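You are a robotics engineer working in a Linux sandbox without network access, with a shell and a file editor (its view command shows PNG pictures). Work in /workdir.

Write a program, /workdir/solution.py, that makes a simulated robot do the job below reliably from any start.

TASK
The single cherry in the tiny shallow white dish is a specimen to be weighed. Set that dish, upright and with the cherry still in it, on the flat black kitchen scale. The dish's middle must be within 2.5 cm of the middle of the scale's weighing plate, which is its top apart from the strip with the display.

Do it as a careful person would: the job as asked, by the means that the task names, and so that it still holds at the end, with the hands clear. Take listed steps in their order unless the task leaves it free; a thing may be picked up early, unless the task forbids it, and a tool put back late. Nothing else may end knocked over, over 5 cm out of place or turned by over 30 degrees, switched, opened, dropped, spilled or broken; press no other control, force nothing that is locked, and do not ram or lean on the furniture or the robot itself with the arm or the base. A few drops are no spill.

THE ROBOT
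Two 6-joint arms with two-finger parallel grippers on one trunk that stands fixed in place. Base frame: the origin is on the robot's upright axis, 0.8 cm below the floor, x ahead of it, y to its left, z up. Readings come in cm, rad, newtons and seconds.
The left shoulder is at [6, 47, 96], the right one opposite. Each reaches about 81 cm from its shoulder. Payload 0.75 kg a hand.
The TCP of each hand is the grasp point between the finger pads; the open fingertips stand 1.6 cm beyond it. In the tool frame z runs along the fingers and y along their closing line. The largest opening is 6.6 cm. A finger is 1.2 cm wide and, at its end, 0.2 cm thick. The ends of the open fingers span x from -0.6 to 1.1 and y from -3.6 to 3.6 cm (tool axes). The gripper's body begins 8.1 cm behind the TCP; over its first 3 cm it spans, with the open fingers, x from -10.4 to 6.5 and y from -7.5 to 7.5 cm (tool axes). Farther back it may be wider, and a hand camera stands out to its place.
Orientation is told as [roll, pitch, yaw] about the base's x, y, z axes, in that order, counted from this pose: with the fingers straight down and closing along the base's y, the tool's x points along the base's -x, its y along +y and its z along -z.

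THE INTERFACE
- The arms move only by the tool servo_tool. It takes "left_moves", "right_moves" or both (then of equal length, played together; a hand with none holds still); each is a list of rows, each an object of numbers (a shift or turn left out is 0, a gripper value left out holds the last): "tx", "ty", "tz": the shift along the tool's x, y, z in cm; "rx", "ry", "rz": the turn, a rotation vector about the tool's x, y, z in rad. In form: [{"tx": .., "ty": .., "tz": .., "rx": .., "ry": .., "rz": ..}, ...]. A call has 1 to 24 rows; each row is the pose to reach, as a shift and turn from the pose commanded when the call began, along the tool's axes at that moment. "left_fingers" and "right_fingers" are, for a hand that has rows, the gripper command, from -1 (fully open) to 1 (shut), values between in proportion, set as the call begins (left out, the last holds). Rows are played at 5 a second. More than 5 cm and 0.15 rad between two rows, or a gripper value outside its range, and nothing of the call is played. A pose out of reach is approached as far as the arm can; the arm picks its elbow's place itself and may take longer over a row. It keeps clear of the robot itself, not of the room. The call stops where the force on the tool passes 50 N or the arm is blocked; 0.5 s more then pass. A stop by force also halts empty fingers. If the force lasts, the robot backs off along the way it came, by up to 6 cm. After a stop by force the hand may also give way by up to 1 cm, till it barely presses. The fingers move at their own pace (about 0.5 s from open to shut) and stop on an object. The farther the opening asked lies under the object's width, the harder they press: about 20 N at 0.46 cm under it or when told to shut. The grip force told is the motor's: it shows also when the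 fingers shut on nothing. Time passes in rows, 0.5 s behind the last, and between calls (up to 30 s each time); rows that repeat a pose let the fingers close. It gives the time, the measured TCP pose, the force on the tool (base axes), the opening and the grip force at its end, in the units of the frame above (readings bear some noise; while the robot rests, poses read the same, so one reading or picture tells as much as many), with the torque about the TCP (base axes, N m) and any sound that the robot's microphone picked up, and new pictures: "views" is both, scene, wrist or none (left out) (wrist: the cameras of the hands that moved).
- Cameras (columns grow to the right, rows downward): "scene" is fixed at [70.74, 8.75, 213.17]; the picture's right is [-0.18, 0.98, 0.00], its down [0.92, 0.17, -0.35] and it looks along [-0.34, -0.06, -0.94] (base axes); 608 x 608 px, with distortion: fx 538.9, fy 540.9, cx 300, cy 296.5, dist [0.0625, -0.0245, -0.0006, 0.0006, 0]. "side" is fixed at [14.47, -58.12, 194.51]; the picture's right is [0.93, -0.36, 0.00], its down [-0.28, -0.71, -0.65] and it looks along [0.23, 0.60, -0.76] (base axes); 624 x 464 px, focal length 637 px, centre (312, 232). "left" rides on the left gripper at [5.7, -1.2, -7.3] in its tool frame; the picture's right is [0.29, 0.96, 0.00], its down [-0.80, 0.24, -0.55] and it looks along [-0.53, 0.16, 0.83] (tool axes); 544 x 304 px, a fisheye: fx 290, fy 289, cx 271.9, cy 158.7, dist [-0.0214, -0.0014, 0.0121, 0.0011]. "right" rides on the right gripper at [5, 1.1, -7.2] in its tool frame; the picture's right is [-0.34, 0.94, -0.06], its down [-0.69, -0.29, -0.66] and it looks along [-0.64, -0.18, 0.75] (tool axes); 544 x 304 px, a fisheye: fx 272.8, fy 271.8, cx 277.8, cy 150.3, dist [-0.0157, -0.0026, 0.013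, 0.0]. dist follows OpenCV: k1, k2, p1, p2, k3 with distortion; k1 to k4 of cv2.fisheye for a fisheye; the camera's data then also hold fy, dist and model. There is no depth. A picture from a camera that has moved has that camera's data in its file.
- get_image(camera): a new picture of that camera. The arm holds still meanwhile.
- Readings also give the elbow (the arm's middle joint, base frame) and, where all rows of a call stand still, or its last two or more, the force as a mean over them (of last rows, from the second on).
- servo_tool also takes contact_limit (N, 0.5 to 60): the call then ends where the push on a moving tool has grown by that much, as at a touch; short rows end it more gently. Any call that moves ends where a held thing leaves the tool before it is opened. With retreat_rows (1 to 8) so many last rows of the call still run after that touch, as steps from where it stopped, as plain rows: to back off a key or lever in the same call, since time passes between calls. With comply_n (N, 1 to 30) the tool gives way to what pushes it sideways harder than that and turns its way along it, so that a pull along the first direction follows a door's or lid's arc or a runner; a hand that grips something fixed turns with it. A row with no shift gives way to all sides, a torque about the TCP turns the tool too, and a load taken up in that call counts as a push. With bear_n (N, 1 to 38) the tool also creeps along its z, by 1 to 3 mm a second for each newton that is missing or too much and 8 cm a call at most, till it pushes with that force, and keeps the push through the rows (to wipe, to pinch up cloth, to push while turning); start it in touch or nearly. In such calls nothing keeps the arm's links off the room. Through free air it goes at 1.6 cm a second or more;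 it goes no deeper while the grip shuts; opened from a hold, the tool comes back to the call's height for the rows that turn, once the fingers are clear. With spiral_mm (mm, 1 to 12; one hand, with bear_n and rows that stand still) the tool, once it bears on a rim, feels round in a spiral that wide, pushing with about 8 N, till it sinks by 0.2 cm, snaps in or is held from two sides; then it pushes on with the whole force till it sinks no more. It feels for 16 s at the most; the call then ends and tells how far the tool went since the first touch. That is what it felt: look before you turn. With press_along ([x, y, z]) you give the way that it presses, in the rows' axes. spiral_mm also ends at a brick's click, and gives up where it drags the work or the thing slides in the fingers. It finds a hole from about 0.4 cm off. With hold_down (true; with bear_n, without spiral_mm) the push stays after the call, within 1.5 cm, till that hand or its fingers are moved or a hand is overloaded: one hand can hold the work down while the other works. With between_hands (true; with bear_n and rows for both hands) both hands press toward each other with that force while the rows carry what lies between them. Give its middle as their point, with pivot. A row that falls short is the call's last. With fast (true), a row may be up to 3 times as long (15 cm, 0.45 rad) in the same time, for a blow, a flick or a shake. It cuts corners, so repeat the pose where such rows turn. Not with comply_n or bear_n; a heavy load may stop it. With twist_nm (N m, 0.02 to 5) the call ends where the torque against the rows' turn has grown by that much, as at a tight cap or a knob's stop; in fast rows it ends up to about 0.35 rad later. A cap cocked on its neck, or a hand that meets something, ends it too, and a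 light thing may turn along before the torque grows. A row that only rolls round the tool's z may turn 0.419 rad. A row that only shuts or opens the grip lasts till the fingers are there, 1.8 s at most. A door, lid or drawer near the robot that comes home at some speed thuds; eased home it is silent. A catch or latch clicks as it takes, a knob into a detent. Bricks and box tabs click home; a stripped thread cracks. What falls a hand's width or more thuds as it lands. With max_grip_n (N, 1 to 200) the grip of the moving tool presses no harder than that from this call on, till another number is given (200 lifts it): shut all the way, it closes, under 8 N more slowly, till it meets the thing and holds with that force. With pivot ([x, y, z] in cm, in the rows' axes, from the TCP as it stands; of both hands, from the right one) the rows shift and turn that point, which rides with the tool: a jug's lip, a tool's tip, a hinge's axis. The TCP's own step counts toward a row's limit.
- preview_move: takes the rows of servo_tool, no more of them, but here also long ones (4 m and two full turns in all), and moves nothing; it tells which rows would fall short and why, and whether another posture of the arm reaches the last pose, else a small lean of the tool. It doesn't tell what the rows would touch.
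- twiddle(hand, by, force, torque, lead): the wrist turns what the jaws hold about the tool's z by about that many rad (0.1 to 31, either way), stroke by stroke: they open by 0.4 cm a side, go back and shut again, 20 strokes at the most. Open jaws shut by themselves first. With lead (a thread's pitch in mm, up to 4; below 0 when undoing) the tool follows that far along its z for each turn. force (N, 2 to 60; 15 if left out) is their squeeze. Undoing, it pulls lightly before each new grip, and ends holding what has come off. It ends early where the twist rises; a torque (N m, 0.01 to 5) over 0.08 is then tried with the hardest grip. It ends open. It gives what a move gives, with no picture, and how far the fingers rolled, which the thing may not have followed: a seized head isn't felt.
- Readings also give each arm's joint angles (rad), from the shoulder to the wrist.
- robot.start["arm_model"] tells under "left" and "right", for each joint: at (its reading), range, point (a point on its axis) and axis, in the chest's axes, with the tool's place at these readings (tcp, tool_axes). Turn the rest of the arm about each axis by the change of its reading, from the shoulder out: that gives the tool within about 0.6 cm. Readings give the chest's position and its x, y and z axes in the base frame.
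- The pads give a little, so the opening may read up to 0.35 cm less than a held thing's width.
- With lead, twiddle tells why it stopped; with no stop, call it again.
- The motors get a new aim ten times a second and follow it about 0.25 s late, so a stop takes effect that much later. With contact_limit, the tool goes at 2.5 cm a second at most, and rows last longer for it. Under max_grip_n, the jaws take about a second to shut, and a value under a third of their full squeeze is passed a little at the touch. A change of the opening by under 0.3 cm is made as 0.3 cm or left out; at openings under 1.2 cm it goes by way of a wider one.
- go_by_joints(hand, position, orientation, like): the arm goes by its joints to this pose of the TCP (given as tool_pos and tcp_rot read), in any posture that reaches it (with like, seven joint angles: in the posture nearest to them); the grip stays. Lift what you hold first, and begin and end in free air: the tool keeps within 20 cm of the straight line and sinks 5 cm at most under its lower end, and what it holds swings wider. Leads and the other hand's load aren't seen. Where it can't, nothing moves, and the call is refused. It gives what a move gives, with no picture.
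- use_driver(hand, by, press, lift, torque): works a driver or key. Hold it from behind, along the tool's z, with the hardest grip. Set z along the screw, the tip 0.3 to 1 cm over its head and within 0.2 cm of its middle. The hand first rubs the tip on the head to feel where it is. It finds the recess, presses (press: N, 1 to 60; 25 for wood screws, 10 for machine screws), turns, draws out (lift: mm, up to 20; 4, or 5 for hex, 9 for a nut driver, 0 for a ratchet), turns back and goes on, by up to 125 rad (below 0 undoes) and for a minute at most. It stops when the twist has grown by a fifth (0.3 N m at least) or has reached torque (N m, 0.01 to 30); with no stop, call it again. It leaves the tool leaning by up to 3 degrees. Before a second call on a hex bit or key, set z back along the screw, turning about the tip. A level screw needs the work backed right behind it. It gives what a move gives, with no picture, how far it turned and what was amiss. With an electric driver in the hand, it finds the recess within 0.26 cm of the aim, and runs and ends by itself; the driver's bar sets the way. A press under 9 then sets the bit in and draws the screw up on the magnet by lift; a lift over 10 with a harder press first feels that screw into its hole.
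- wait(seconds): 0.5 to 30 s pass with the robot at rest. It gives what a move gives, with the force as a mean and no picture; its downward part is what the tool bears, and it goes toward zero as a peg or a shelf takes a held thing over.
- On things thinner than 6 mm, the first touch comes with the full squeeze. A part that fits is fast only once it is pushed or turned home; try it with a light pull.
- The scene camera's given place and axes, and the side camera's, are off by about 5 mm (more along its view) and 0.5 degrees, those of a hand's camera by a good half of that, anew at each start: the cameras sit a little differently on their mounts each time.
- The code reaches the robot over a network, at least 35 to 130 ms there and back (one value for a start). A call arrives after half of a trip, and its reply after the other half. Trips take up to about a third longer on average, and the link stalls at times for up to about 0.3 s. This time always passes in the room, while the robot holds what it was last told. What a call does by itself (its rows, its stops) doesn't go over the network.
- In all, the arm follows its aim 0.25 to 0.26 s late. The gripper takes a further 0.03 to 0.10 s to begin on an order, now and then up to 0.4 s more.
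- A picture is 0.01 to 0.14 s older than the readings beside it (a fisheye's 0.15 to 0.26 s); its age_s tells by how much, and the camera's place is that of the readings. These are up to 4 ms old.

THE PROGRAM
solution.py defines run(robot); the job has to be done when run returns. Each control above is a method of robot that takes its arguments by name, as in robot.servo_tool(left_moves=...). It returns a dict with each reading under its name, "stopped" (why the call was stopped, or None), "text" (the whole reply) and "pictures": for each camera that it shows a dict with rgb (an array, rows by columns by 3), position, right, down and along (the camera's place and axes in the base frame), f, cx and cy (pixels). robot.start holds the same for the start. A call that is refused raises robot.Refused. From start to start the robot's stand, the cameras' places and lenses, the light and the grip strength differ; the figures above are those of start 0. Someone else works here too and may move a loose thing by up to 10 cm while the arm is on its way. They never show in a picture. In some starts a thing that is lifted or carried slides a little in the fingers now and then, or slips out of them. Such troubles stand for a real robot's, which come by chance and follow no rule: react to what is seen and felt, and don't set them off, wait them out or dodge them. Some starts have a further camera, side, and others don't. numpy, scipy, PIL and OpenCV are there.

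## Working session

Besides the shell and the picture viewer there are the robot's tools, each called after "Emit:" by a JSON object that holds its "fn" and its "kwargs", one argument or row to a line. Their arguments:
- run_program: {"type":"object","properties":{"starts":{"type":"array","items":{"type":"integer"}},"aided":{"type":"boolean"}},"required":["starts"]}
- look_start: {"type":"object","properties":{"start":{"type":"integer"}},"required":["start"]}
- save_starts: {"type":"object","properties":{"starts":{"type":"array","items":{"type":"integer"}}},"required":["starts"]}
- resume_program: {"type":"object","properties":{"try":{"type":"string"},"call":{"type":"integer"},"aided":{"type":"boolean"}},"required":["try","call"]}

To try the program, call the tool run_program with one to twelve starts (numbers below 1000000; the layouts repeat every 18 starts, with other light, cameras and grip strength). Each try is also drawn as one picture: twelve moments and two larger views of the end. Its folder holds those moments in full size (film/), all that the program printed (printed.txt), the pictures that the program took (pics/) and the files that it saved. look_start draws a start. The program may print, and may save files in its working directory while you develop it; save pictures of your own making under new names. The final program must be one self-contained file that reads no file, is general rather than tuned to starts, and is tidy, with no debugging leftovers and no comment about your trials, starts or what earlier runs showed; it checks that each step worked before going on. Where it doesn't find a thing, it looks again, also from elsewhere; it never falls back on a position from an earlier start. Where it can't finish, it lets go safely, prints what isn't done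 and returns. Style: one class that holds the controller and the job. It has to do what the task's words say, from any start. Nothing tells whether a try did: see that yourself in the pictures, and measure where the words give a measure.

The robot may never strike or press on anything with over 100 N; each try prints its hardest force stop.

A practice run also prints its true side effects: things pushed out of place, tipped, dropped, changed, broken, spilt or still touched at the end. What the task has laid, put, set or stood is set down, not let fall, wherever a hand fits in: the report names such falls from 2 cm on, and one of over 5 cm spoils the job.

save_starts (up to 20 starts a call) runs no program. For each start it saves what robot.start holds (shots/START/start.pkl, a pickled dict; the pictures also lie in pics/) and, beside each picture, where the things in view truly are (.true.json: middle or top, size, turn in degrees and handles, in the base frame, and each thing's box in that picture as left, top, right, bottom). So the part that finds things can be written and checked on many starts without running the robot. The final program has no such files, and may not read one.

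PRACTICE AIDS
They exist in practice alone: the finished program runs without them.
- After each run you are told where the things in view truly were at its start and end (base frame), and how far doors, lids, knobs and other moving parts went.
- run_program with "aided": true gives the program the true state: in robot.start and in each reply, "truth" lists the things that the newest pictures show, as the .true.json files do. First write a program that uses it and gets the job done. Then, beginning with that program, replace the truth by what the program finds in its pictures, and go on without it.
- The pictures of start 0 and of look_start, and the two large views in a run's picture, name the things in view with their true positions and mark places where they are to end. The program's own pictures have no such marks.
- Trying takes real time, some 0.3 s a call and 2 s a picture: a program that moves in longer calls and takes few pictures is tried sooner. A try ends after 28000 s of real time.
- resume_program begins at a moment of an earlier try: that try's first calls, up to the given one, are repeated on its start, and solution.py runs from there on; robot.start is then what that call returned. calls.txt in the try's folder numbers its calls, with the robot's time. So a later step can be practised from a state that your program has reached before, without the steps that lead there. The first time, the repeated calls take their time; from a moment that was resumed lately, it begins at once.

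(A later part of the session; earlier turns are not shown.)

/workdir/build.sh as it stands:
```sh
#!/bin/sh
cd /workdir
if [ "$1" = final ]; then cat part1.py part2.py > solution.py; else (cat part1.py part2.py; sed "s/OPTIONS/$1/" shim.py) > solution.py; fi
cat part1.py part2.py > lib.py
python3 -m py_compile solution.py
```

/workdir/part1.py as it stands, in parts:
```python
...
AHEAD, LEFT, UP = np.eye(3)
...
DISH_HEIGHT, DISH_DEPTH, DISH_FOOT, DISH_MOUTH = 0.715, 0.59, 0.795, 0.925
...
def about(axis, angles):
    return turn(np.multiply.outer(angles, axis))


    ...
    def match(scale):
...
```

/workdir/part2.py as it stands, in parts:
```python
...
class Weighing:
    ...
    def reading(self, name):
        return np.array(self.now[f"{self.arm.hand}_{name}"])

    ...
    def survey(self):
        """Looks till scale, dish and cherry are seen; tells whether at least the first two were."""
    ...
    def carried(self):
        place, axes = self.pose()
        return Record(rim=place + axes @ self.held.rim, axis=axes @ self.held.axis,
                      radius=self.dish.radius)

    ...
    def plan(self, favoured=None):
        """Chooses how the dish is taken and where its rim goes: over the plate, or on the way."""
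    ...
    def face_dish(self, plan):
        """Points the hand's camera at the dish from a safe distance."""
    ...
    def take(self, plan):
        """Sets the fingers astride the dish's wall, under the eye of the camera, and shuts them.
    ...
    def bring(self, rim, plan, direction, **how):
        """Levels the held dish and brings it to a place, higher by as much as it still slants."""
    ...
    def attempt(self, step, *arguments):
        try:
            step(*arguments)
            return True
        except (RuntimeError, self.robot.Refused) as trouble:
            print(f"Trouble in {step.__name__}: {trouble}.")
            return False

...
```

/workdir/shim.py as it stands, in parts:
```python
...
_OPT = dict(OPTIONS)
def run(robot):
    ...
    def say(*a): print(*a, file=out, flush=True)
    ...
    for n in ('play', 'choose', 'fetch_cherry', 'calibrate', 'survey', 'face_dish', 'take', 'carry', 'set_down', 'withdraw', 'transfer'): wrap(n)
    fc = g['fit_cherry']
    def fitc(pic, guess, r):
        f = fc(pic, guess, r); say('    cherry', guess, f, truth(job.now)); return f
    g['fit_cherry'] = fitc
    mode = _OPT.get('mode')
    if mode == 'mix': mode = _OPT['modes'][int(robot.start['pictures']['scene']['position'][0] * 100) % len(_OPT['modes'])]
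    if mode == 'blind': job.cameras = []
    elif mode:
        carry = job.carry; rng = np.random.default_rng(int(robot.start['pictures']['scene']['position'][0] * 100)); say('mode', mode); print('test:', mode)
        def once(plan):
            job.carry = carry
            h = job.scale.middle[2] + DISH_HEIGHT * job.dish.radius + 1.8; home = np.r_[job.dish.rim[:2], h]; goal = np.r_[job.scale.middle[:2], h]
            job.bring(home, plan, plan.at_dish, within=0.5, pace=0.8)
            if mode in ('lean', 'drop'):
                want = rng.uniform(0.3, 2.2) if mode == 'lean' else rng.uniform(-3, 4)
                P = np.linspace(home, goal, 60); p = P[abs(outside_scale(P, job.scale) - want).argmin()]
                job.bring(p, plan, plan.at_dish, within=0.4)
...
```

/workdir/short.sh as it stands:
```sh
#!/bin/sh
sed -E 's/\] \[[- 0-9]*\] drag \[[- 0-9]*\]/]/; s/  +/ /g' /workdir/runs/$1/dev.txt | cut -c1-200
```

Emit:
{"fn": "run_program", "kwargs": {
  "starts": [1813,1831,1849,1867,1885,1903,1806,1824,1842,1860,1815,1833],
  "aided": true
}}

```text
start 1813: the program ran to its end; ended at 114 s after 51 calls; force stops 0; side effects: none; picture: runs/020_start1813/film.png
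truly, at the start (base frame, cm): salt dish middle [62.3, -7.0, 108.2], turned 79.0 degrees; kitchen scale pan top [61.5, 10.5, 108.9], turned -133.0 degrees; kitchen scale tare button middle [49.3, 13.8, 109.1], slid to -0.0 (shut 0.0, open 0.2); postcard middle [64.5, 26.9, 107.0], turned -43.0 degrees; postcard middle [71.4, 32.7, 113.1], turned -43.0 degrees; postcard middle [72.2, 33.6, 113.1], turned -43.0 degrees; postcard rack middle [72.3, 33.6, 111.1], turned -133.0 degrees; postcard middle [73.1, 34.6, 113.1], turned -43.0 degrees
truly, at the end (base frame, cm): salt dish middle [61.8, 10.6, 110.2], turned 83.0 degrees; kitchen scale pan top [61.6, 10.5, 108.9], turned -133.0 degrees; kitchen scale tare button middle [49.3, 13.8, 109.1], slid to -0.0 (shut 0.0, open 0.2); postcard middle [64.5, 26.9, 107.0], turned -43.0 degrees; kitchen scale middle [60.1, 11.9, 108.0], turned -133.0 degrees
truly, parts that move: kitchen scale tare button slides from 0 (shut) to 2 (open) mm: -0 at the start, -0 to -0 on the way, -0 at the end; sideboard cutlery drawer slides from 0 (shut) to 323 (open) mm: 0 at the start, 0 to 0 on the way, 0 at the end; seed booklet cover turns from 0 (shut) to 175 (open) degrees: 0 at the start, 0 to 0 on the way, 0 at the end
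Trouble in transfer: the arm was stopped (stopped in row 15 (right hand): the held thing left the tool; the commanded pose is now the measured one).
Done: the dish is 0.1 cm from the middle of the plate, with its cherry.

start 1831: the program ran to its end; ended at 123 s after 57 calls; force stops 0; side effects: none; picture: runs/020_start1831/film.png
truly, at the start (base frame, cm): salt dish middle [62.3, -7.0, 108.2], turned 79.0 degrees; kitchen scale pan top [61.5, 10.5, 108.9], turned -133.0 degrees; kitchen scale tare button middle [49.3, 13.8, 109.1], slid to -0.0 (shut 0.0, open 0.2); postcard middle [64.5, 26.9, 107.0], turned -43.0 degrees; postcard middle [71.4, 32.7, 113.1], turned -43.0 degrees; postcard middle [72.2, 33.6, 113.1], turned -43.0 degrees; postcard rack middle [72.3, 33.6, 111.1], turned -133.0 degrees; postcard middle [73.1, 34.6, 113.1], turned -43.0 degrees
truly, at the end (base frame, cm): salt dish middle [61.4, 11.4, 110.2], turned 100.0 degrees; kitchen scale pan top [61.5, 10.5, 108.9], turned -133.0 degrees; kitchen scale tare button middle [49.3, 13.8, 109.1], slid to -0.0 (shut 0.0, open 0.2); cherry middle [60.4, 12.6, 110.5], turned -80.0 degrees; postcard middle [64.5, 26.9, 107.0], turned -43.0 degrees; kitchen scale middle [60.1, 11.8, 108.0], turned -133.0 degrees
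truly, parts that move: kitchen scale tare button slides from 0 (shut) to 2 (open) mm: -0 at the start, -0 to -0 on the way, -0 at the end; sideboard cutlery drawer slides from 0 (shut) to 323 (open) mm: 0 at the start, 0 to 0 on the way, 0 at the end; seed booklet cover turns from 0 (shut) to 175 (open) degrees: 0 at the start, 0 to 0 on the way, 0 at the end; receipt book cover turns from 0 (shut) to 175 (open) degrees: -0 at the start, -0 to -0 on the way, -0 at the end
Done: the dish is 0.8 cm from the middle of the plate, with its cherry.

start 1849: the program ran to its end; ended at 124 s after 61 calls; force stops 0; side effects: none; picture: runs/020_start1849/film.png
truly, at the start (base frame, cm): salt dish middle [62.3, -7.0, 108.2], turned 79.0 degrees; kitchen scale pan top [61.5, 10.5, 108.9], turned -133.0 degrees; kitchen scale tare button middle [49.3, 13.8, 109.1], slid to -0.0 (shut 0.0, open 0.2); postcard middle [64.5, 26.9, 107.0], turned -43.0 degrees; postcard middle [71.4, 32.7, 113.1], turned -43.0 degrees; postcard middle [72.2, 33.6, 113.1], turned -43.0 degrees; postcard rack middle [72.3, 33.6, 111.1], turned -133.0 degrees; postcard middle [73.1, 34.6, 113.1], turned -43.0 degrees
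truly, at the end (base frame, cm): salt dish middle [62.1, 11.4, 110.2], turned 71.0 degrees; kitchen scale pan top [61.5, 10.5, 108.9], turned -133.0 degrees; kitchen scale tare button middle [49.3, 13.8, 109.1], slid to -0.0 (shut 0.0, open 0.2); postcard middle [64.5, 26.9, 107.0], turned -43.0 degrees; kitchen scale middle [60.1, 11.8, 108.0], turned -133.0 degrees; cherry middle [61.4, 12.1, 110.5], turned -130.0 degrees
truly, parts that move: kitchen scale tare button slides from 0 (shut) to 2 (open) mm: -0 at the start, -0 to -0 on the way, -0 at the end; sideboard cutlery drawer slides from 0 (shut) to 323 (open) mm: 0 at the start, 0 to 0 on the way, 0 at the end; seed booklet cover turns from 0 (shut) to 175 (open) degrees: 0 at the start, 0 to 0 on the way, 0 at the end; receipt book cover turns from 0 (shut) to 175 (open) degrees: -0 at the start, -0 to -0 on the way, -0 at the end
Done: the dish is 0.9 cm from the middle of the plate, with its cherry.

start 1867: the program ran to its end; ended at 126 s after 58 calls; force stops 0; side effects: none; picture: runs/020_start1867/film.png
truly, at the start (base frame, cm): salt dish middle [62.3, -7.0, 108.2], turned 79.0 degrees; kitchen scale pan top [61.5, 10.5, 108.9], turned -133.0 degrees; kitchen scale tare button middle [49.3, 13.8, 109.1], slid to -0.0 (shut 0.0, open 0.2); postcard middle [64.5, 26.9, 107.0], turned -43.0 degrees; postcard middle [71.4, 32.7, 113.1], turned -43.0 degrees; postcard middle [72.2, 33.6, 113.1], turned -43.0 degrees; postcard rack middle [72.3, 33.6, 111.1], turned -133.0 degrees; postcard middle [73.1, 34.6, 113.1], turned -43.0 degrees
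truly, at the end (base frame, cm): salt dish middle [61.4, 10.4, 110.2], turned 71.0 degrees; kitchen scale pan top [61.5, 10.5, 108.9], turned -133.0 degrees; kitchen scale tare button middle [49.3, 13.8, 109.1], slid to -0.0 (shut 0.0, open 0.2); postcard middle [64.5, 26.9, 107.0], turned -43.0 degrees; kitchen scale middle [60.1, 11.8, 108.0], turned -133.0 degrees
truly, parts that move: kitchen scale tare button slides from 0 (shut) to 2 (open) mm: -0 at the start, -0 to -0 on the way, -0 at the end; sideboard cutlery drawer slides from 0 (shut) to 323 (open) mm: 0 at the start, 0 to 0 on the way, 0 at the end; seed booklet cover turns from 0 (shut) to 175 (open) degrees: 0 at the start, 0 to 0 on the way, 0 at the end
Done: the dish is 0.2 cm from the middle of the plate, with its cherry.

start 1885: the program ran to its end; ended at 122 s after 58 calls; force stops 0; side effects: none; picture: runs/020_start1885/film.png
truly, at the start (base frame, cm): salt dish middle [62.3, -7.0, 108.2], turned 79.0 degrees; kitchen scale pan top [61.5, 10.5, 108.9], turned -133.0 degrees; kitchen scale tare button middle [49.3, 13.8, 109.1], slid to -0.0 (shut 0.0, open 0.2); postcard middle [64.5, 26.9, 107.0], turned -43.0 degrees; postcard middle [71.4, 32.7, 113.1], turned -43.0 degrees; postcard middle [72.2, 33.6, 113.1], turned -43.0 degrees; postcard rack middle [72.3, 33.6, 111.1], turned -133.0 degrees; postcard middle [73.1, 34.6, 113.1], turned -43.0 degrees
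truly, at the end (base frame, cm): salt dish middle [61.4, 10.9, 110.2], turned 106.0 degrees; kitchen scale pan top [61.5, 10.5, 108.9], turned -133.0 degrees; kitchen scale tare button middle [49.3, 13.8, 109.1], slid to -0.0 (shut 0.0, open 0.2); postcard middle [64.5, 26.9, 107.0], turned -43.0 degrees; kitchen scale middle [60.1, 11.8, 108.0], turned -133.0 degrees
truly, parts that move: kitchen scale tare button slides from 0 (shut) to 2 (open) mm: -0 at the start, -0 to -0 on the way, -0 at the end; sideboard cutlery drawer slides from 0 (shut) to 323 (open) mm: 0 at the start, 0 to 0 on the way, 0 at the end
Done: the dish is 0.4 cm from the middle of the plate, with its cherry.

start 1903: the program ran to its end; ended at 129 s after 59 calls; force stops 0; side effects: none; picture: runs/020_start1903/film.png
truly, at the start (base frame, cm): salt dish middle [62.3, -7.0, 108.2], turned 79.0 degrees; kitchen scale pan top [61.5, 10.5, 108.9], turned -133.0 degrees; kitchen scale tare button middle [49.3, 13.8, 109.1], slid to -0.0 (shut 0.0, open 0.2); postcard middle [64.5, 26.9, 107.0], turned -43.0 degrees; postcard middle [71.4, 32.7, 113.1], turned -43.0 degrees; postcard middle [72.2, 33.6, 113.1], turned -43.0 degrees; postcard rack middle [72.3, 33.6, 111.1], turned -133.0 degrees; postcard middle [73.1, 34.6, 113.1], turned -43.0 degrees
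truly, at the end (base frame, cm): salt dish middle [61.7, 10.7, 110.2], turned 147.0 degrees; kitchen scale pan top [61.5, 10.5, 108.9], turned -133.0 degrees; kitchen scale tare button middle [49.3, 13.8, 109.1], slid to -0.0 (shut 0.0, open 0.2); postcard middle [64.5, 26.9, 107.0], turned -43.0 degrees; kitchen scale middle [60.1, 11.8, 108.0], turned -133.0 degrees
truly, parts that move: kitchen scale tare button slides from 0 (shut) to 2 (open) mm: -0 at the start, -0 to -0 on the way, -0 at the end; sideboard cutlery drawer slides from 0 (shut) to 323 (open) mm: 0 at the start, 0 to 0 on the way, 0 at the end; seed booklet cover turns from 0 (shut) to 175 (open) degrees: 0 at the start, 0 to 0 on the way, 0 at the end; receipt book cover turns from 0 (shut) to 175 (open) degrees: -0 at the start, -0 to -0 on the way, -0 at the end; stamp book cover turns from 0 (shut) to 175 (open) degrees: 0 at the start, 0 to 0 on the way, 0 at the end
Done: the dish is 0.2 cm from the middle of the plate, with its cherry.

start 1806: the program ran to its end; ended at 123 s after 56 calls; force stops 0; side effects: none; picture: runs/020_start1806/film.png
truly, at the start (base frame, cm): salt dish middle [62.7, -4.6, 96.9], turned 78.0 degrees; kitchen scale pan top [62.2, 11.0, 97.6], turned -134.0 degrees; kitchen scale tare button middle [51.3, 14.1, 97.7], slid to -0.0 (shut 0.0, open 0.2); kitchen scale middle [60.9, 12.2, 96.7], turned -134.0 degrees; cherry middle [62.7, -4.6, 97.3], turned -134.0 degrees
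truly, at the end (base frame, cm): salt dish middle [62.8, 10.8, 98.7], turned 75.0 degrees; kitchen scale pan top [62.2, 11.0, 97.6], turned -134.0 degrees; kitchen scale tare button middle [51.3, 14.1, 97.7], slid to -0.0 (shut 0.0, open 0.2)
truly, parts that move: kitchen scale tare button slides from 0 (shut) to 2 (open) mm: -0 at the start, -0 to -0 on the way, -0 at the end; sideboard cutlery drawer slides from 0 (shut) to 289 (open) mm: 0 at the start, 0 to 0 on the way, 0 at the end
Done: the dish is 0.6 cm from the middle of the plate, with its cherry.

start 1824: the program ran to its end; ended at 299 s after 119 calls; force stops 0; side effects: cherry on the floor; picture: runs/020_start1824/film.png
truly, at the start (base frame, cm): salt dish middle [62.7, -4.6, 96.9], turned 78.0 degrees; kitchen scale pan top [62.2, 11.0, 97.6], turned -134.0 degrees; kitchen scale tare button middle [51.3, 14.1, 97.7], slid to -0.0 (shut 0.0, open 0.2); kitchen scale middle [60.9, 12.2, 96.7], turned -134.0 degrees; cherry middle [62.7, -4.6, 97.3], turned -134.0 degrees
truly, at the end (base frame, cm): salt dish middle [60.0, -3.7, 96.9], turned 50.0 degrees; kitchen scale pan top [62.2, 11.0, 97.6], turned -134.0 degrees; kitchen scale tare button middle [51.3, 14.1, 97.7], slid to -0.0 (shut 0.0, open 0.2)
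truly, parts that move: kitchen scale tare button slides from 0 (shut) to 2 (open) mm: -0 at the start, -0 to -0 on the way, -0 at the end; sideboard cutlery drawer slides from 0 (shut) to 289 (open) mm: 0 at the start, 0 to 0 on the way, 0 at the end
Trouble in fetch_cherry: the hand's camera does not show the cherry where it was.
Trouble in fetch_cherry: the hand's camera does not show the cherry where it was.
Trouble in fetch_cherry: the hand's camera does not show the cherry where it was.
Trouble in fetch_cherry: the hand's camera does not show the cherry where it was.
Trouble in fetch_cherry: the hand's camera does not show the cherry where it was.
Trouble in fetch_cherry: the hand's camera does not show the cherry where it was.
Trouble in fetch_cherry: the hand's camera does not show the cherry where it was.
Not done: the dish is 14.9 cm from the middle of the plate, without its cherry.

start 1842: the program ran to its end; ended at 116 s after 50 calls; force stops 0; side effects: none; picture: runs/020_start1842/film.png
truly, at the start (base frame, cm): salt dish middle [62.7, -4.6, 96.9], turned 78.0 degrees; kitchen scale pan top [62.2, 11.1, 97.6], turned -134.0 degrees; kitchen scale tare button middle [51.3, 14.1, 97.7], slid to -0.0 (shut 0.0, open 0.2); kitchen scale middle [60.9, 12.2, 96.7], turned -134.0 degrees; cherry middle [62.7, -4.6, 97.3], turned -134.0 degrees
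truly, at the end (base frame, cm): salt dish middle [62.5, 11.1, 98.7], turned 110.0 degrees; kitchen scale pan top [62.2, 11.1, 97.6], turned -134.0 degrees; kitchen scale tare button middle [51.3, 14.1, 97.7], slid to -0.0 (shut 0.0, open 0.2)
truly, parts that move: kitchen scale tare button slides from 0 (shut) to 2 (open) mm: -0 at the start, -0 to -0 on the way, -0 at the end; sideboard cutlery drawer slides from 0 (shut) to 289 (open) mm: 0 at the start, 0 to 0 on the way, 0 at the end
Trouble in transfer: the arm was stopped (stopped in row 10 (right hand): the held thing left the tool; the commanded pose is now the measured one).
Done: the dish is 0.3 cm from the middle of the plate, with its cherry.

start 1860: the program ran to its end; ended at 121 s after 56 calls; force stops 0; side effects: none; picture: runs/020_start1860/film.png
truly, at the start (base frame, cm): salt dish middle [62.7, -4.6, 96.9], turned 78.0 degrees; kitchen scale pan top [62.2, 11.0, 97.6], turned -134.0 degrees; kitchen scale tare button middle [51.3, 14.1, 97.7], slid to -0.0 (shut 0.0, open 0.2); kitchen scale middle [60.9, 12.2, 96.7], turned -134.0 degrees; cherry middle [62.7, -4.6, 97.3], turned -134.0 degrees
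truly, at the end (base frame, cm): salt dish middle [62.4, 11.1, 98.7], turned 83.0 degrees; kitchen scale pan top [62.2, 11.0, 97.6], turned -134.0 degrees; kitchen scale tare button middle [51.3, 14.1, 97.7], slid to -0.0 (shut 0.0, open 0.2)
truly, parts that move: kitchen scale tare button slides from 0 (shut) to 2 (open) mm: -0 at the start, -0 to -0 on the way, -0 at the end; sideboard cutlery drawer slides from 0 (shut) to 289 (open) mm: 0 at the start, 0 to 0 on the way, 0 at the end
Done: the dish is 0.2 cm from the middle of the plate, with its cherry.

start 1815: the program ran to its end; ended at 62 s after 32 calls; force stops 0; side effects: none; picture: runs/020_start1815/film.png
truly, at the start (base frame, cm): salt dish middle [42.8, -10.4, 104.9], turned 27.0 degrees; kitchen scale pan top [55.5, 0.4, 105.5], turned 175.0 degrees; strawberry middle [38.7, -28.8, 106.8], turned 28.0 degrees; russet apple middle [50.3, -50.6, 107.0], turned 155.0 degrees; half baguette middle [53.3, -45.2, 117.4]; strawberry middle [41.1, -28.5, 105.6], turned -62.0 degrees; strawberry middle [38.1, -26.3, 105.8], turned 29.0 degrees; half baguette middle [54.6, -52.7, 117.1]; strawberry middle [43.4, -27.9, 106.5], turned -108.0 degrees; dessert bowl middle [40.6, -26.0, 106.7], turned 138.0 degrees; half baguette middle [54.8, -48.9, 121.8]; strawberry middle [40.8, -26.0, 106.4], turned 117.0 degrees; glass fruit bowl middle [54.6, -50.9, 109.4], turned 54.0 degrees; strawberry middle [37.8, -23.7, 106.9], turned 79.0 degrees; strawberry middle [43.2, -25.6, 105.6], turned -62.0 degrees; strawberry middle [40.1, -23.5, 105.7], turned 167.0 degrees
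truly, at the end (base frame, cm): salt dish middle [55.4, 0.6, 106.7], turned 46.0 degrees; kitchen scale pan top [55.5, 0.4, 105.5], turned 175.0 degrees; half baguette middle [53.3, -45.2, 117.4]; strawberry middle [38.7, -28.8, 106.8], turned 28.0 degrees; russet apple middle [50.3, -50.6, 107.0], turned 155.0 degrees; half baguette middle [54.8, -48.9, 121.8]; half baguette middle [54.6, -52.7, 117.1]; strawberry middle [41.1, -28.5, 105.6], turned -62.0 degrees; strawberry middle [38.1, -26.3, 105.8], turned 29.0 degrees; dessert bowl middle [40.6, -26.0, 106.7], turned 138.0 degrees; strawberry middle [43.4, -27.9, 106.5], turned -108.0 degrees; strawberry middle [40.8, -26.0, 106.4], turned 117.0 degrees; strawberry middle [37.8, -23.7, 106.9], turned 79.0 degrees; glass fruit bowl middle [54.6, -50.9, 109.4], turned 54.0 degrees; strawberry middle [43.2, -25.6, 105.6], turned -62.0 degrees; strawberry middle [40.1, -23.5, 105.7], turned 167.0 degrees
truly, parts that move: kitchen scale tare button slides from 0 (shut) to 2 (open) mm: -0 at the start, -0 to -0 on the way, -0 at the end
Done: the dish is 0.2 cm from the middle of the plate, with its cherry.

start 1833: the program ran to its end; ended at 60 s after 31 calls; force stops 0; side effects: none; picture: runs/020_start1833/film.png
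truly, at the start (base frame, cm): salt dish middle [42.8, -10.4, 104.9], turned 27.0 degrees; kitchen scale pan top [55.5, 0.4, 105.5], turned 175.0 degrees; strawberry middle [38.7, -28.8, 106.8], turned 28.0 degrees; russet apple middle [50.3, -50.6, 107.0], turned 155.0 degrees; half baguette middle [53.3, -45.2, 117.4]; strawberry middle [41.1, -28.5, 105.6], turned -62.0 degrees; strawberry middle [38.1, -26.3, 105.8], turned 29.0 degrees; half baguette middle [54.6, -52.7, 117.1]; strawberry middle [43.4, -27.9, 106.5], turned -108.0 degrees; dessert bowl middle [40.6, -26.0, 106.7], turned 138.0 degrees; half baguette middle [54.8, -48.9, 121.8]; strawberry middle [40.8, -26.0, 106.4], turned 117.0 degrees; glass fruit bowl middle [54.6, -50.9, 109.4], turned 54.0 degrees; strawberry middle [37.8, -23.7, 106.9], turned 79.0 degrees; strawberry middle [43.2, -25.6, 105.6], turned -62.0 degrees; strawberry middle [40.1, -23.5, 105.7], turned 167.0 degrees
truly, at the end (base frame, cm): salt dish middle [55.5, 0.6, 106.7], turned 52.0 degrees; kitchen scale pan top [55.5, 0.4, 105.5], turned 175.0 degrees; half baguette middle [53.3, -45.2, 117.4]; strawberry middle [38.7, -28.8, 106.8], turned 28.0 degrees; russet apple middle [50.3, -50.6, 107.0], turned 155.0 degrees; half baguette middle [54.8, -48.9, 121.8]; half baguette middle [54.6, -52.7, 117.1]; strawberry middle [41.1, -28.5, 105.6], turned -62.0 degrees; strawberry middle [38.1, -26.3, 105.8], turned 29.0 degrees; dessert bowl middle [40.6, -26.0, 106.7], turned 138.0 degrees; strawberry middle [43.4, -27.9, 106.5], turned -108.0 degrees; strawberry middle [40.8, -26.0, 106.4], turned 117.0 degrees; strawberry middle [37.8, -23.7, 106.9], turned 79.0 degrees; glass fruit bowl middle [54.6, -50.9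, 109.4], turned 54.0 degrees; strawberry middle [43.2, -25.6, 105.6], turned -62.0 degrees; strawberry middle [40.1, -23.5, 105.7], turned 167.0 degrees
truly, parts that move: kitchen scale tare button slides from 0 (shut) to 2 (open) mm: -0 at the start, -0 to -0 on the way, -0 at the end
Done: the dish is 0.2 cm from the middle of the plate, with its cherry.
```

```bash
cd /workdir; for s in 1824 1813 1842; do echo == $s; ./short.sh 020_start$s | awk '/^plan/{p=$0} /^take/{if(!n++){f=1; print p}} /^transfer|^fetch/{f=0} f' | grep -v "cal " | cut -c1-160 | head -$([ $s = 1824 ] && echo 34 || echo 14); done; python3 slides.py 'runs/020_*'; python3 desc.py 'runs/020_*'
```

```text
== 1824
plan right side 1 lean 45 pick 51 put 44 [55.21 0.9 98.07] cost 8.4
take
 t33.5 r 6 [ 56.3 -6.19 102.2 ] err [0.05 0.01 0.19] F12 o 2.4 g0 
 fit hand 2.0 q0.86 [ 0.27 -0.04 -0.22] [ 0.23 -0.44] 
 t35.4 r 2 [ 56.43 -6.2 101.6 ] err [-0.06 0.06 -0.14] F7 o 2.4 g0 
 fit hand 2.0 q0.85 [-0.03 -0.02 -0.03] [-0.04 0.04] 
 t37.9 r 5 [59.44 -4.17 98.98] err [ 0. -0.05 -0.14] F29 o 2.4 g0 
 fit hand 1.2 q0.72 [ 0.08 -0.06 -0.02] [ 0.01 -0.01] 
 t39.7 r 2 [59.59 -4.18 98.41] err [0.07 0.01 0.11] F8 o 2.4 g1 
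 t42.9 r 12 [59.77 -4.29 98.39] err [ 0.18 -0.11 -0.02] F10 o 0.48 g7 dish [62.4, -5.5, 97.5] 14 cherry [61.0, -6.0, 97.5] 
 fit hand 1.8 q0.56 [ 0.71 -0.65 -0.22] [-0.64 -3.29] 
carry
 t46.5 r 7 [ 58.99 -3.68 102.03] err [-0.1 -0.03 -0.3 ] F31 o 0.35 g12 dish [61.9, -4.8, 100.1] 13 ['heard: thud']
 fit hand 1.8 q0.52 [ 1.55 0.6 -1.91] [-0.28 7.84] 
 t50.1 r 10 [ 49.99 1.54 103.44] err [ 0.04 -0.02 -0.16] F28 o 0.35 g12 dish [52.9, 0.1, 102.0] 19 ['heard: thud']
 fit hand 1.8 q0.49 [-0.01 -0.13 0.05] [-0.66 -0.35] 
 fit fixed 3.5 q0.77 [-2.84 -0.65 -2.2 ] [-0.66 -0.35] 
 t54.5 r 8 [ 52.65 2.34 100.74] err [-0.01 0. 0.06] F25 o 0.35 g11 dish [55.5, 1.0, 99.1] 19 
 fit hand 1.8 q0.44 [-1.95 -0.33 0.89] [ 8.24 -10.45] 
 fit hand 1.8 q0.43 [-1.93 -0.32 0.88] [ 8.25 -10.36] 
set_down
 t57.0 r 2 [ 52.77 2.25 100.34] err [ 0.12 -0.09 0.1 ] F7 o 0.35 g10 dish [55.6, 0.8, 98.7] 19 
 t58.2 r 2 [52.8 2.22 99.84] err [ 0.15 -0.12 0.1 ] F8 o 0.35 g11 dish [55.6, 0.8, 98.2] 19 
 t59.4 r 2 [52.7 2.33 99.32] err [ 0.05 -0.01 0.08] F9 o 0.35 g11 dish [55.6, 0.9, 97.7] 19 
 t60.6 r 2 [52.69 2.41 99.17] err [0.04 0.07 0.43] F8 o 0.35 g11 dish [55.6, 1.0, 97.7] 19 
 t61.7 r 2 [52.74 2.47 99.09] err [0.09 0.13 0.85] F13 o 0.35 g11 dish [55.6, 1.0, 97.6] 18 
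withdraw
 t63.1 r 3 [52.77 2.44 98.84] err [ 0.03 -0.03 -0.25] F14 o 1.54 g1 dish [55.9, 1.0, 97.0] 1 
 t65.3 r 7 [ 50.66 2.12 102.43] err [-0.03 -0.01 0.19] F26 o 1.54 g0 dish [55.9, 1.0, 96.9] 0 
 t67.3 r 6 [ 45.06 -0.78 108.99] err [ 0.01 -0. -0.13] F23 o 1.54 g0 
 t71.0 r 14 [ 17.76 -28.38 120.5 ] err [-0.02 0.06 -0.31] F14 o 1.54 g0 
survey
 scene plate [62.08 11.3 97.62] dish [55.89 1.2 98.09] r3.08 [-0. 0. 1.] q0.98 None [ 42.58 -17.5 97.01] 
== 1813
plan right side 1 lean 50 pick 57 put 67 [ 46.55 6.22 109.78] cost 11.5
take
 t33.8 r 8 [ 56.48 -8.25 112.15] err [ 0.2 -0. 0.09] F20 o 2.34 g0 
 fit hand 2.0 q0.84 [-0.01 0.07 0.1 ] [ 0.44 -0.59] 
 t36.5 r 6 [ 59.24 -5.22 109.43] err [-0.12 -0.02 -0.06] F36 o 2.34 g0 
 fit hand 1.2 q0.72 [-0.03 -0.03 -0.05] [-0. 0.01] 
 t38.3 r 2 [ 59.33 -5.06 108.69] err [0. 0.17 0.05] F38 o 2.34 g0 
 t42.4 r 12 [ 59.24 -5.05 108.8 ] err [-0.09 0.01 0.11] F13 o 0.63 g4 dish [62.0, -7.3, 108.5] 5 cherry [61.9, -7.2, 108.8] 
 fit hand 1.8 q0.77 [-0.56 -0.26 0.18] [-0.34 -4.67] 
carry
 t45.1 r 6 [ 58.48 -5.89 112.83] err [-0. -0.14 0.26] F14 o 0.63 g4 dish [61.0, -8.0, 112.1] 4 cherry [61.0, -7.8, 112.5] 
 fit hand 1.8 q0.72 [ 0.08 -0.07 -0.15] [3.8 2.03] 
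 t49.9 r 19 [ 45.09 5.84 112.19] err [ 2.2 -1.74 -0.32] F23 o 0.0 g0 stopped in row 15 (right hand): the held thing left the tool; the commanded pose is now the
!! transfer RuntimeError('the arm was stopped (stopped in row 15 (right hand): the held thing left the tool; the commanded pose is now the measured one)')
== 1842
plan right side 1 lean 45 pick 51 put 60 [47.99 8.07 98.27] cost 9.2
take
 t34.8 r 7 [ 57.55 -5.32 101.37] err [0.08 0.08 0.03] F20 o 2.41 g0 
 fit hand 2.0 q0.81 [ 0.1 -0.1 -0.01] [-0.16 -0.39] 
 t37.3 r 5 [60.59 -3.26 98.65] err [ 0.07 0.07 -0.05] F31 o 2.41 g0 cherry [63.0, -4.7, 97.3] 
 fit hand 1.2 q0.66 [ 0.03 -0.09 -0.03] [ 0.01 -0.01] 
 t39.1 r 2 [60.54 -3.38 98.02] err [-0.01 0.04 0.15] F33 o 2.41 g0 
 t42.3 r 12 [60.54 -3.44 97.98] err [ 0. -0.06 -0.04] F22 o 0.56 g8 dish [62.6, -5.0, 97.1] 4 cherry [61.9, -5.2, 97.4] 
 fit hand 1.8 q0.61 [-0.16 -0.35 0.17] [-0.01 -3.52] 
carry
 t45.3 r 6 [ 60.66 -3.06 101.16] err [-0.06 0.01 -0.33] F34 o 0.56 g8 dish [62.7, -4.6, 100.1] 0 cherry [61.9, -4.8, 100.4] 
 fit hand 1.8 q0.61 [-0. -0.03 -0.04] [0.22 0.03] 
 t49.1 r 17 [ 51.95 3.39 101.53] err [ 6.48 -5.2 0. ] F25 o 0.0 g3 stopped in row 10 (right hand): the held thing left the tool; the commanded pose is now the m
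!! transfer RuntimeError('the arm was stopped (stopped in row 10 (right hand): the held thing left the tool; the commanded pose is now the measured one)')
020_start1813 t+3 dz -0.4 lean 50 o 0.63 0.63 cherry ahead/toward fingers [0.  0.1] after [0.2 0.1] fresh
020_start1813 t+8 dz -3.3 lean 50 o 0.63 0.0 cherry ahead/toward fingers [0.2 0.1] after [ 1.  -1.3] fresh
020_start1813 t+3 dz -1.3 lean 50 o 0.73 0.36 cherry ahead/toward fingers [ 0.9 -1.4] after [ 0.6 -1.5] fresh
020_start1824 t+4 dz -1.0 lean 45 o 0.48 0.35 cherry ahead/toward fingers [-1.3  0.8] after [-1.5 -0.1] 
020_start1842 t+7 dz -3.6 lean 45 o 0.56 0.0 cherry ahead/toward fingers [-0.7  0.5] after [1.  0.5] fresh
020_start1903 t+8 dz -1.0 lean 50 o 0.58 0.55 cherry ahead/toward fingers [1.6 0.3] after [-1.4 -0.8] fresh
21 grips
    020_start1806 lean 40 dish moved before the grip [0.2 0.2 0. ]
020_start1849 take lean 50 [(0.44, 0.4), (0.15, 0.12), (0.16, 0.03)]
020_start1903 carry lean 50 [(1.08, 1.05), (1.28, -1.22), (0.28, -0.28)]
[(('carry', 1), 59), (('carry', 2), 1), (('carry', 3), 1), (('take', 1), 48), (('take', 2), 20), (('take', 3), 1)] 21 grips
```

```bash
cd /workdir && cat > hp.py <<'E'
import sys,glob,numpy as np,cv2
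from PIL import Image
d,a,b=sys.argv[1],int(sys.argv[2]),int(sys.argv[3])
fs=[f for f in sorted(glob.glob(f'runs/{d}/pics/*.png')) if ('right' in f or 'left' in f) and '000_' not in f][a:b]
ims=[np.array(Image.open(f).convert('RGB')) for f in fs]
for f,i in zip(fs,ims): cv2.putText(i,f.split('/')[-1][:3],(5,20),0,0.7,(0,255,0),2)
Image.fromarray(np.vstack([np.hstack(ims[i:i+2]) for i in range(0,len(ims),2)])).save('hp.png')
E
python3 hp.py 020_start1824 3 7; grep -m3 cherry runs/020_start1824/dev.txt | cut -c1-30,150-260
```

```text
start  dish [62.7, -4.6, 96.9]
  t42.9 r 12 [59.77 -4.29 98.3[61.0, -6.0, 97.5]  
fetch_cherry
```

View /workdir/hp.png

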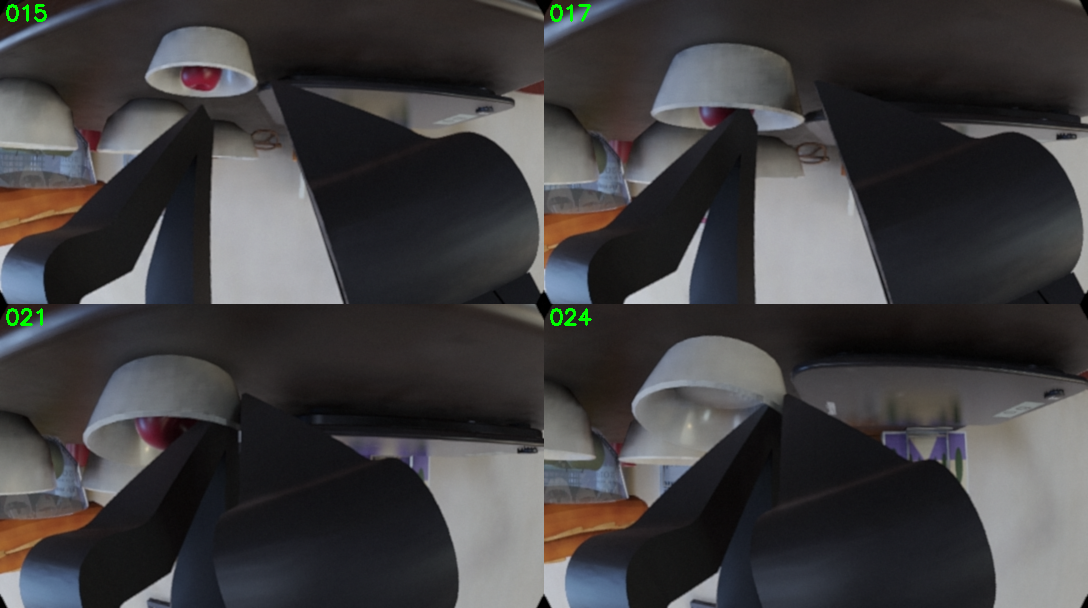

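```bash
cd /workdir && cat > close.py <<'E'
import glob,re,sys,numpy as np,collections
def vec(s): return np.array([float(x) for x in re.findall(r'-?\d+\.?\d*',s)])
R=collections.defaultdict(list)
for d in sorted(sum((glob.glob(p) for p in sys.argv[1:]),[])):
    try: L=open(d+'/dev.txt').read().split('\n')
    except: continue
    dish=None; tilt=0; st=None; o=0
    for l in L:
        m=re.match(r'plan (\w+) side (-?\d) lean (\d+) pick (-?\d+)',l)
        if m: side,lean,pick=int(m[2]),int(m[3]),np.radians(int(m[4]))
        k=re.search(r' dish \[([-\d., ]+,[-\d., ]+)\] (\d+)',l)
        if k: dish=vec(k[1]); tilt=int(k[2])
        m=re.search(r' o ([\d.]+)',l)
        if m: o=float(m[1])
        if l=='take': d0=dish; t0=tilt
        if l=='carry' and t0<2:
            s=dish-d0; st=[s[0]*np.cos(pick)+s[1]*np.sin(pick), side*(-s[0]*np.sin(pick)+s[1]*np.cos(pick)), s[2], tilt, o]
        elif st and 'fit' in l: R[lean].append(st+[tilt]); st=None
np.set_printoptions(precision=2,suppress=True)
print('lean n: ahead, toward fingers, up, tilt, opening, tilt lifted (mean, sd)')
for k in sorted(R): print(k,len(R[k]),np.mean(R[k],0),np.std(R[k],0),sorted(int(r[3]) for r in R[k])[-3:])
E
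echo full; python3 close.py 'runs/00[6-9]_*'; echo light;  python3 close.py 'runs/01[349]_*' 'runs/020_*'; python3 slides.py 'runs/00[6-9]_*' | cut -c1-140
```

```text
full
lean n: ahead, toward fingers, up, tilt, opening, tilt lifted (mean, sd)
30 10 [ 0.05 -0.02  0.11  2.5   0.36  1.6 ] [0.25 0.21 0.07 1.02 0.06 1.74] [3, 4, 4]
35 4 [ 0.1  -0.16  0.18  3.    0.4   1.5 ] [0.15 0.14 0.08 1.87 0.07 1.5 ] [2, 3, 6]
40 5 [ 0.38 -0.03  0.1   2.8   0.53  0.4 ] [0.24 0.17 0.06 1.33 0.05 0.49] [3, 3, 5]
45 4 [ 0.08 -0.04  0.17  3.    0.55  2.75] [0.41 0.11 0.04 1.58 0.05 4.21] [2, 4, 5]
50 7 [ 0.46 -0.09  0.17  3.43  0.69  2.14] [0.4  0.26 0.1  1.99 0.1  1.12] [4, 5, 7]
light
lean n: ahead, toward fingers, up, tilt, opening, tilt lifted (mean, sd)
30 2 [ 0.28 -0.18  0.1   2.    0.48  3.  ] [0.28 0.02 0.1  1.   0.09 2.  ] [1, 3]
35 2 [-0.14  0.01  0.2   3.    0.44  0.  ] [0.08 0.21 0.1  2.   0.04 0.  ] [1, 5]
40 12 [ 0.15 -0.12  0.11  1.92  0.51  0.5 ] [0.32 0.25 0.05 0.95 0.05 0.65] [3, 3, 4]
45 11 [-0.23 -0.08  0.19  3.91  0.57  2.73] [0.31 0.14 0.15 3.7  0.15 3.93] [5, 7, 14]
50 19 [-0.29  0.04  0.2   3.63  0.65  2.11] [0.32 0.25 0.12 2.6  0.08 2.02] [7, 9, 9]
007_start0 t+9 dz -0.4 lean 50 o 0.74 0.74 cherry ahead/toward fingers [1.4 0.6] after [1.2 0.8] fresh
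007_start14 t+8 dz -1.5 lean 45 o 0.6 0.22 cherry ahead/toward fingers [0.8 0.1] after [-0.5 -1. ] fresh
007_start15 t+7 dz -1.0 lean 50 o 0.77 0.41 cherry ahead/toward fingers [0.9 0.3] after [0.9 0.1] fresh
007_start6 t+6 dz -0.7 lean 35 o 0.32 0.29 cherry ahead/toward fingers [1.2 0.8] after [-0.4 -0.7] fresh
007_start8 t+3 dz -0.5 lean 35 o 0.4 0.36 cherry ahead/toward fingers [-1.  -0.5] after [10.6  2. ] fresh
009_start20 t+7 dz -1.2 lean 40 o 0.49 0.32 cherry ahead/toward fingers [ 0.2 -1.1] after [-1.1  0.7] fresh
009_start20 t+11 dz -0.6 lean 40 o 0.32 0.19 cherry ahead/toward fingers [-1.1  0.7] after [-1.1  0.6] fresh
009_start24 t+7 dz -0.4 lean 45 o 0.47 0.43 cherry ahead/toward fingers [-1.2  0.2] after [-1.3 -0.8] fresh
009_start28 t+7 dz -1.3 lean 45 o 0.59 0.35 cherry ahead/toward fingers [-1.6 -0.2] after [-0.8 -0. ] fresh
30 grips
```

```bash
cd /workdir && python3 slides.py 'runs/01[012]_*' | cut -c1-140; ./short.sh 020_start1824 | awk '/^fetch/{f=1} f' | grep -E "^plan|scene|dish \[.*,|^withdraw" | cut -c1-150 | head -16; ./short.sh 020_start1824 | awk '/^fetch/{f=1} f' | grep -B4 -m1 -E "dish \[(5[7-9]|60)[0-9.]*," | cut -c1-150
```

```text
010_start38 t+24 dz -0.3 lean 40 o 0.32 0.32 cherry ahead/toward fingers [-0.5 -1.3] after [-1.5 -0.2] fresh
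010_start40 t+7 dz -0.5 lean 40 o 0.48 0.39 cherry ahead/toward fingers [1.4 0.1] after [ 0.7 -0.9] fresh
010_start46 t+3 dz -0.4 lean 45 o 0.46 0.46 cherry ahead/toward fingers [-0.6  0.7] after [-0.5  0.6] fresh
011_start20 t+3 dz -0.4 lean 40 o 0.47 0.44 cherry ahead/toward fingers [ 0.2 -0.2] after [-0.1  0.4] fresh
011_start48 t+11 dz -0.4 lean 40 o 0.5 0.47 cherry ahead/toward fingers [ 0.5 -1.4] after [ 1.1 -1. ] fresh
011_start49 t+3 dz -0.8 lean 50 o 0.55 0.36 cherry ahead/toward fingers [-0.6  0.1] after [-1.3 -5.4] fresh
011_start49 t+3 dz -0.4 lean 50 o 0.55 0.54 cherry ahead/toward fingers [-1.6  0.6] after [-1.6  0.5] fresh
012_start20 t+8 dz -0.4 lean 50 o 0.46 0.46 cherry ahead/toward fingers [1.5 0.1] after [ 1.3 -0.8] fresh
012_start34 t+3 dz -3.3 lean 40 o 0.46 0.0 cherry ahead/toward fingers [0.3 1. ] after [0.3 0.9] fresh
38 grips
plan right side 0 lean 45 pick 44 put 39 [ 42.58 -17.5 97.01] cost 1.7
withdraw
 scene plate [62.08 11.3 97.62] dish [55.89 1.2 98.1 ] r3.08 [-0. 0. 1.] q0.98 None [ 42.58 -17.5 97.01] 
plan right side 0 lean 40 pick 44 put 39 [ 42.58 -17.5 97.01] cost 0.9
 t136.0 r 21 [ 36.04 -23.28 105.57] err [ 0.13 -0.05 -0.52] F13 o 4.19 g0 dish [60.0, -3.7, 96.9] 0 
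withdraw
 scene plate [62.08 11.3 97.61] dish [59.99 -3.43 98.09] r3.08 [-0. -0. 1.] q0.98 None [ 42.58 -17.5 97. ] 
plan right side 0 lean 40 pick 39 put 39 [ 42.58 -17.5 97. ] cost 0.9
withdraw
 scene plate [62.08 11.3 97.62] dish [59.99 -3.44 98.09] r3.08 [-0. -0. 1.] q0.98 None [ 42.58 -17.5 97.01] 
plan right side 0 lean 40 pick 39 put 39 [ 42.58 -17.5 97.01] cost 0.8
withdraw
 scene plate [62.08 11.3 97.6 ] dish [59.99 -3.43 98.07] r3.08 [-0. -0. 1.] q0.98 None [ 42.58 -17.5 96.99] 
plan right side 0 lean 40 pick 39 put 39 [ 42.58 -17.5 96.99] cost 0.9
withdraw
 scene plate [62.08 11.3 97.62] dish [59.99 -3.43 98.09] r3.08 [ 0. -0. 1.] q0.98 None [ 42.58 -17.5 97.01] 
 cal [ 1.01 1.03 -0.5 ] [-0.63 -0.81 0.4 ]
 t130.4 r 3 [ 50.72 -3.78 105.26] err [-0.08 0. -0.11] F8 o 4.19 g0 
 fit hand 2.8 q0.84 [ 0.1 -0.08 -0.16] [ 0.05 -0.32] 
 cal [ 0.95 1.11 -0.31] [-0.78 -0.54 0.52]
 t136.0 r 21 [ 36.04 -23.28 105.57] err [ 0.13 -0.05 -0.52] F13 o 4.19 g0 dish [60.0, -3.7, 96.9] 0 
```

```bash
cd /workdir && cp part1.py part1_v12.py && cp part2.py part2_v12.py && python3 - <<'E'
p=open('shim.py').read()
p=p.replace("""    elif mode:
""","""    elif mode == 'grips':
        wp = g['wall_pinch']; cur = {}
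        def wp2(radius, side, lean):
            r = wp(radius, side, lean); depth = DISH_DEPTH * radius - 0.35
            r.offset = r.offset + AHEAD * (depth * np.tan(lean + 0.2) - 1.2 * np.cos(lean)) * cur['x']; return r
        g['wall_pinch'] = wp2
        def state(): return np.array(last['salt dish'][0]), last['salt dish'][1], np.array(last.get('cherry', last['salt dish'])[0])
        def work():
            for cur['x'] in _OPT['xs']:
                job.survey()
                if job.dish.cherry is None: break
                try:
                    job.face_dish(job.plan()); plan = job.plan(job.arm)
                    if plan.arm is not job.arm: job.face_dish(plan); plan = job.plan(job.arm)
                    d0, _, c0 = state(); job.take(plan); d1, t1, c1 = state(); F = about(UP, plan.at_dish); ax = job.carried().axis @ F
                    say('RES', cur['x'], 'lean %.0f' % np.degrees(plan.grip.lean), 'shift', (d1 - d0) @ F * [1, plan.grip.side, 1], 'tilt', t1, 'fit', np.degrees(ax[:2] * [1, plan.grip.side]).round(1), 'o', job.reading('opening'), 'cherry', ((c0 - d0) @ F)[0].round(1), ((c1 - d1) @ F)[0].round(1))
                    job.bring(job.dish.rim + 0.8 * UP, plan, plan.at_dish, within=0.5)
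                except RuntimeError as e: say('RES', cur['x'], e)
                job.attempt(job.set_down); job.attempt(job.withdraw)
            g['wall_pinch'] = wp
        job.work = work
    elif mode:
""",1)
open('shim.py','w').write(p)
E
./build.sh "mode='grips', xs=[0.25, 0, 0.45, 0.25, 0, 0.45]"
```

```text
(no output)
```

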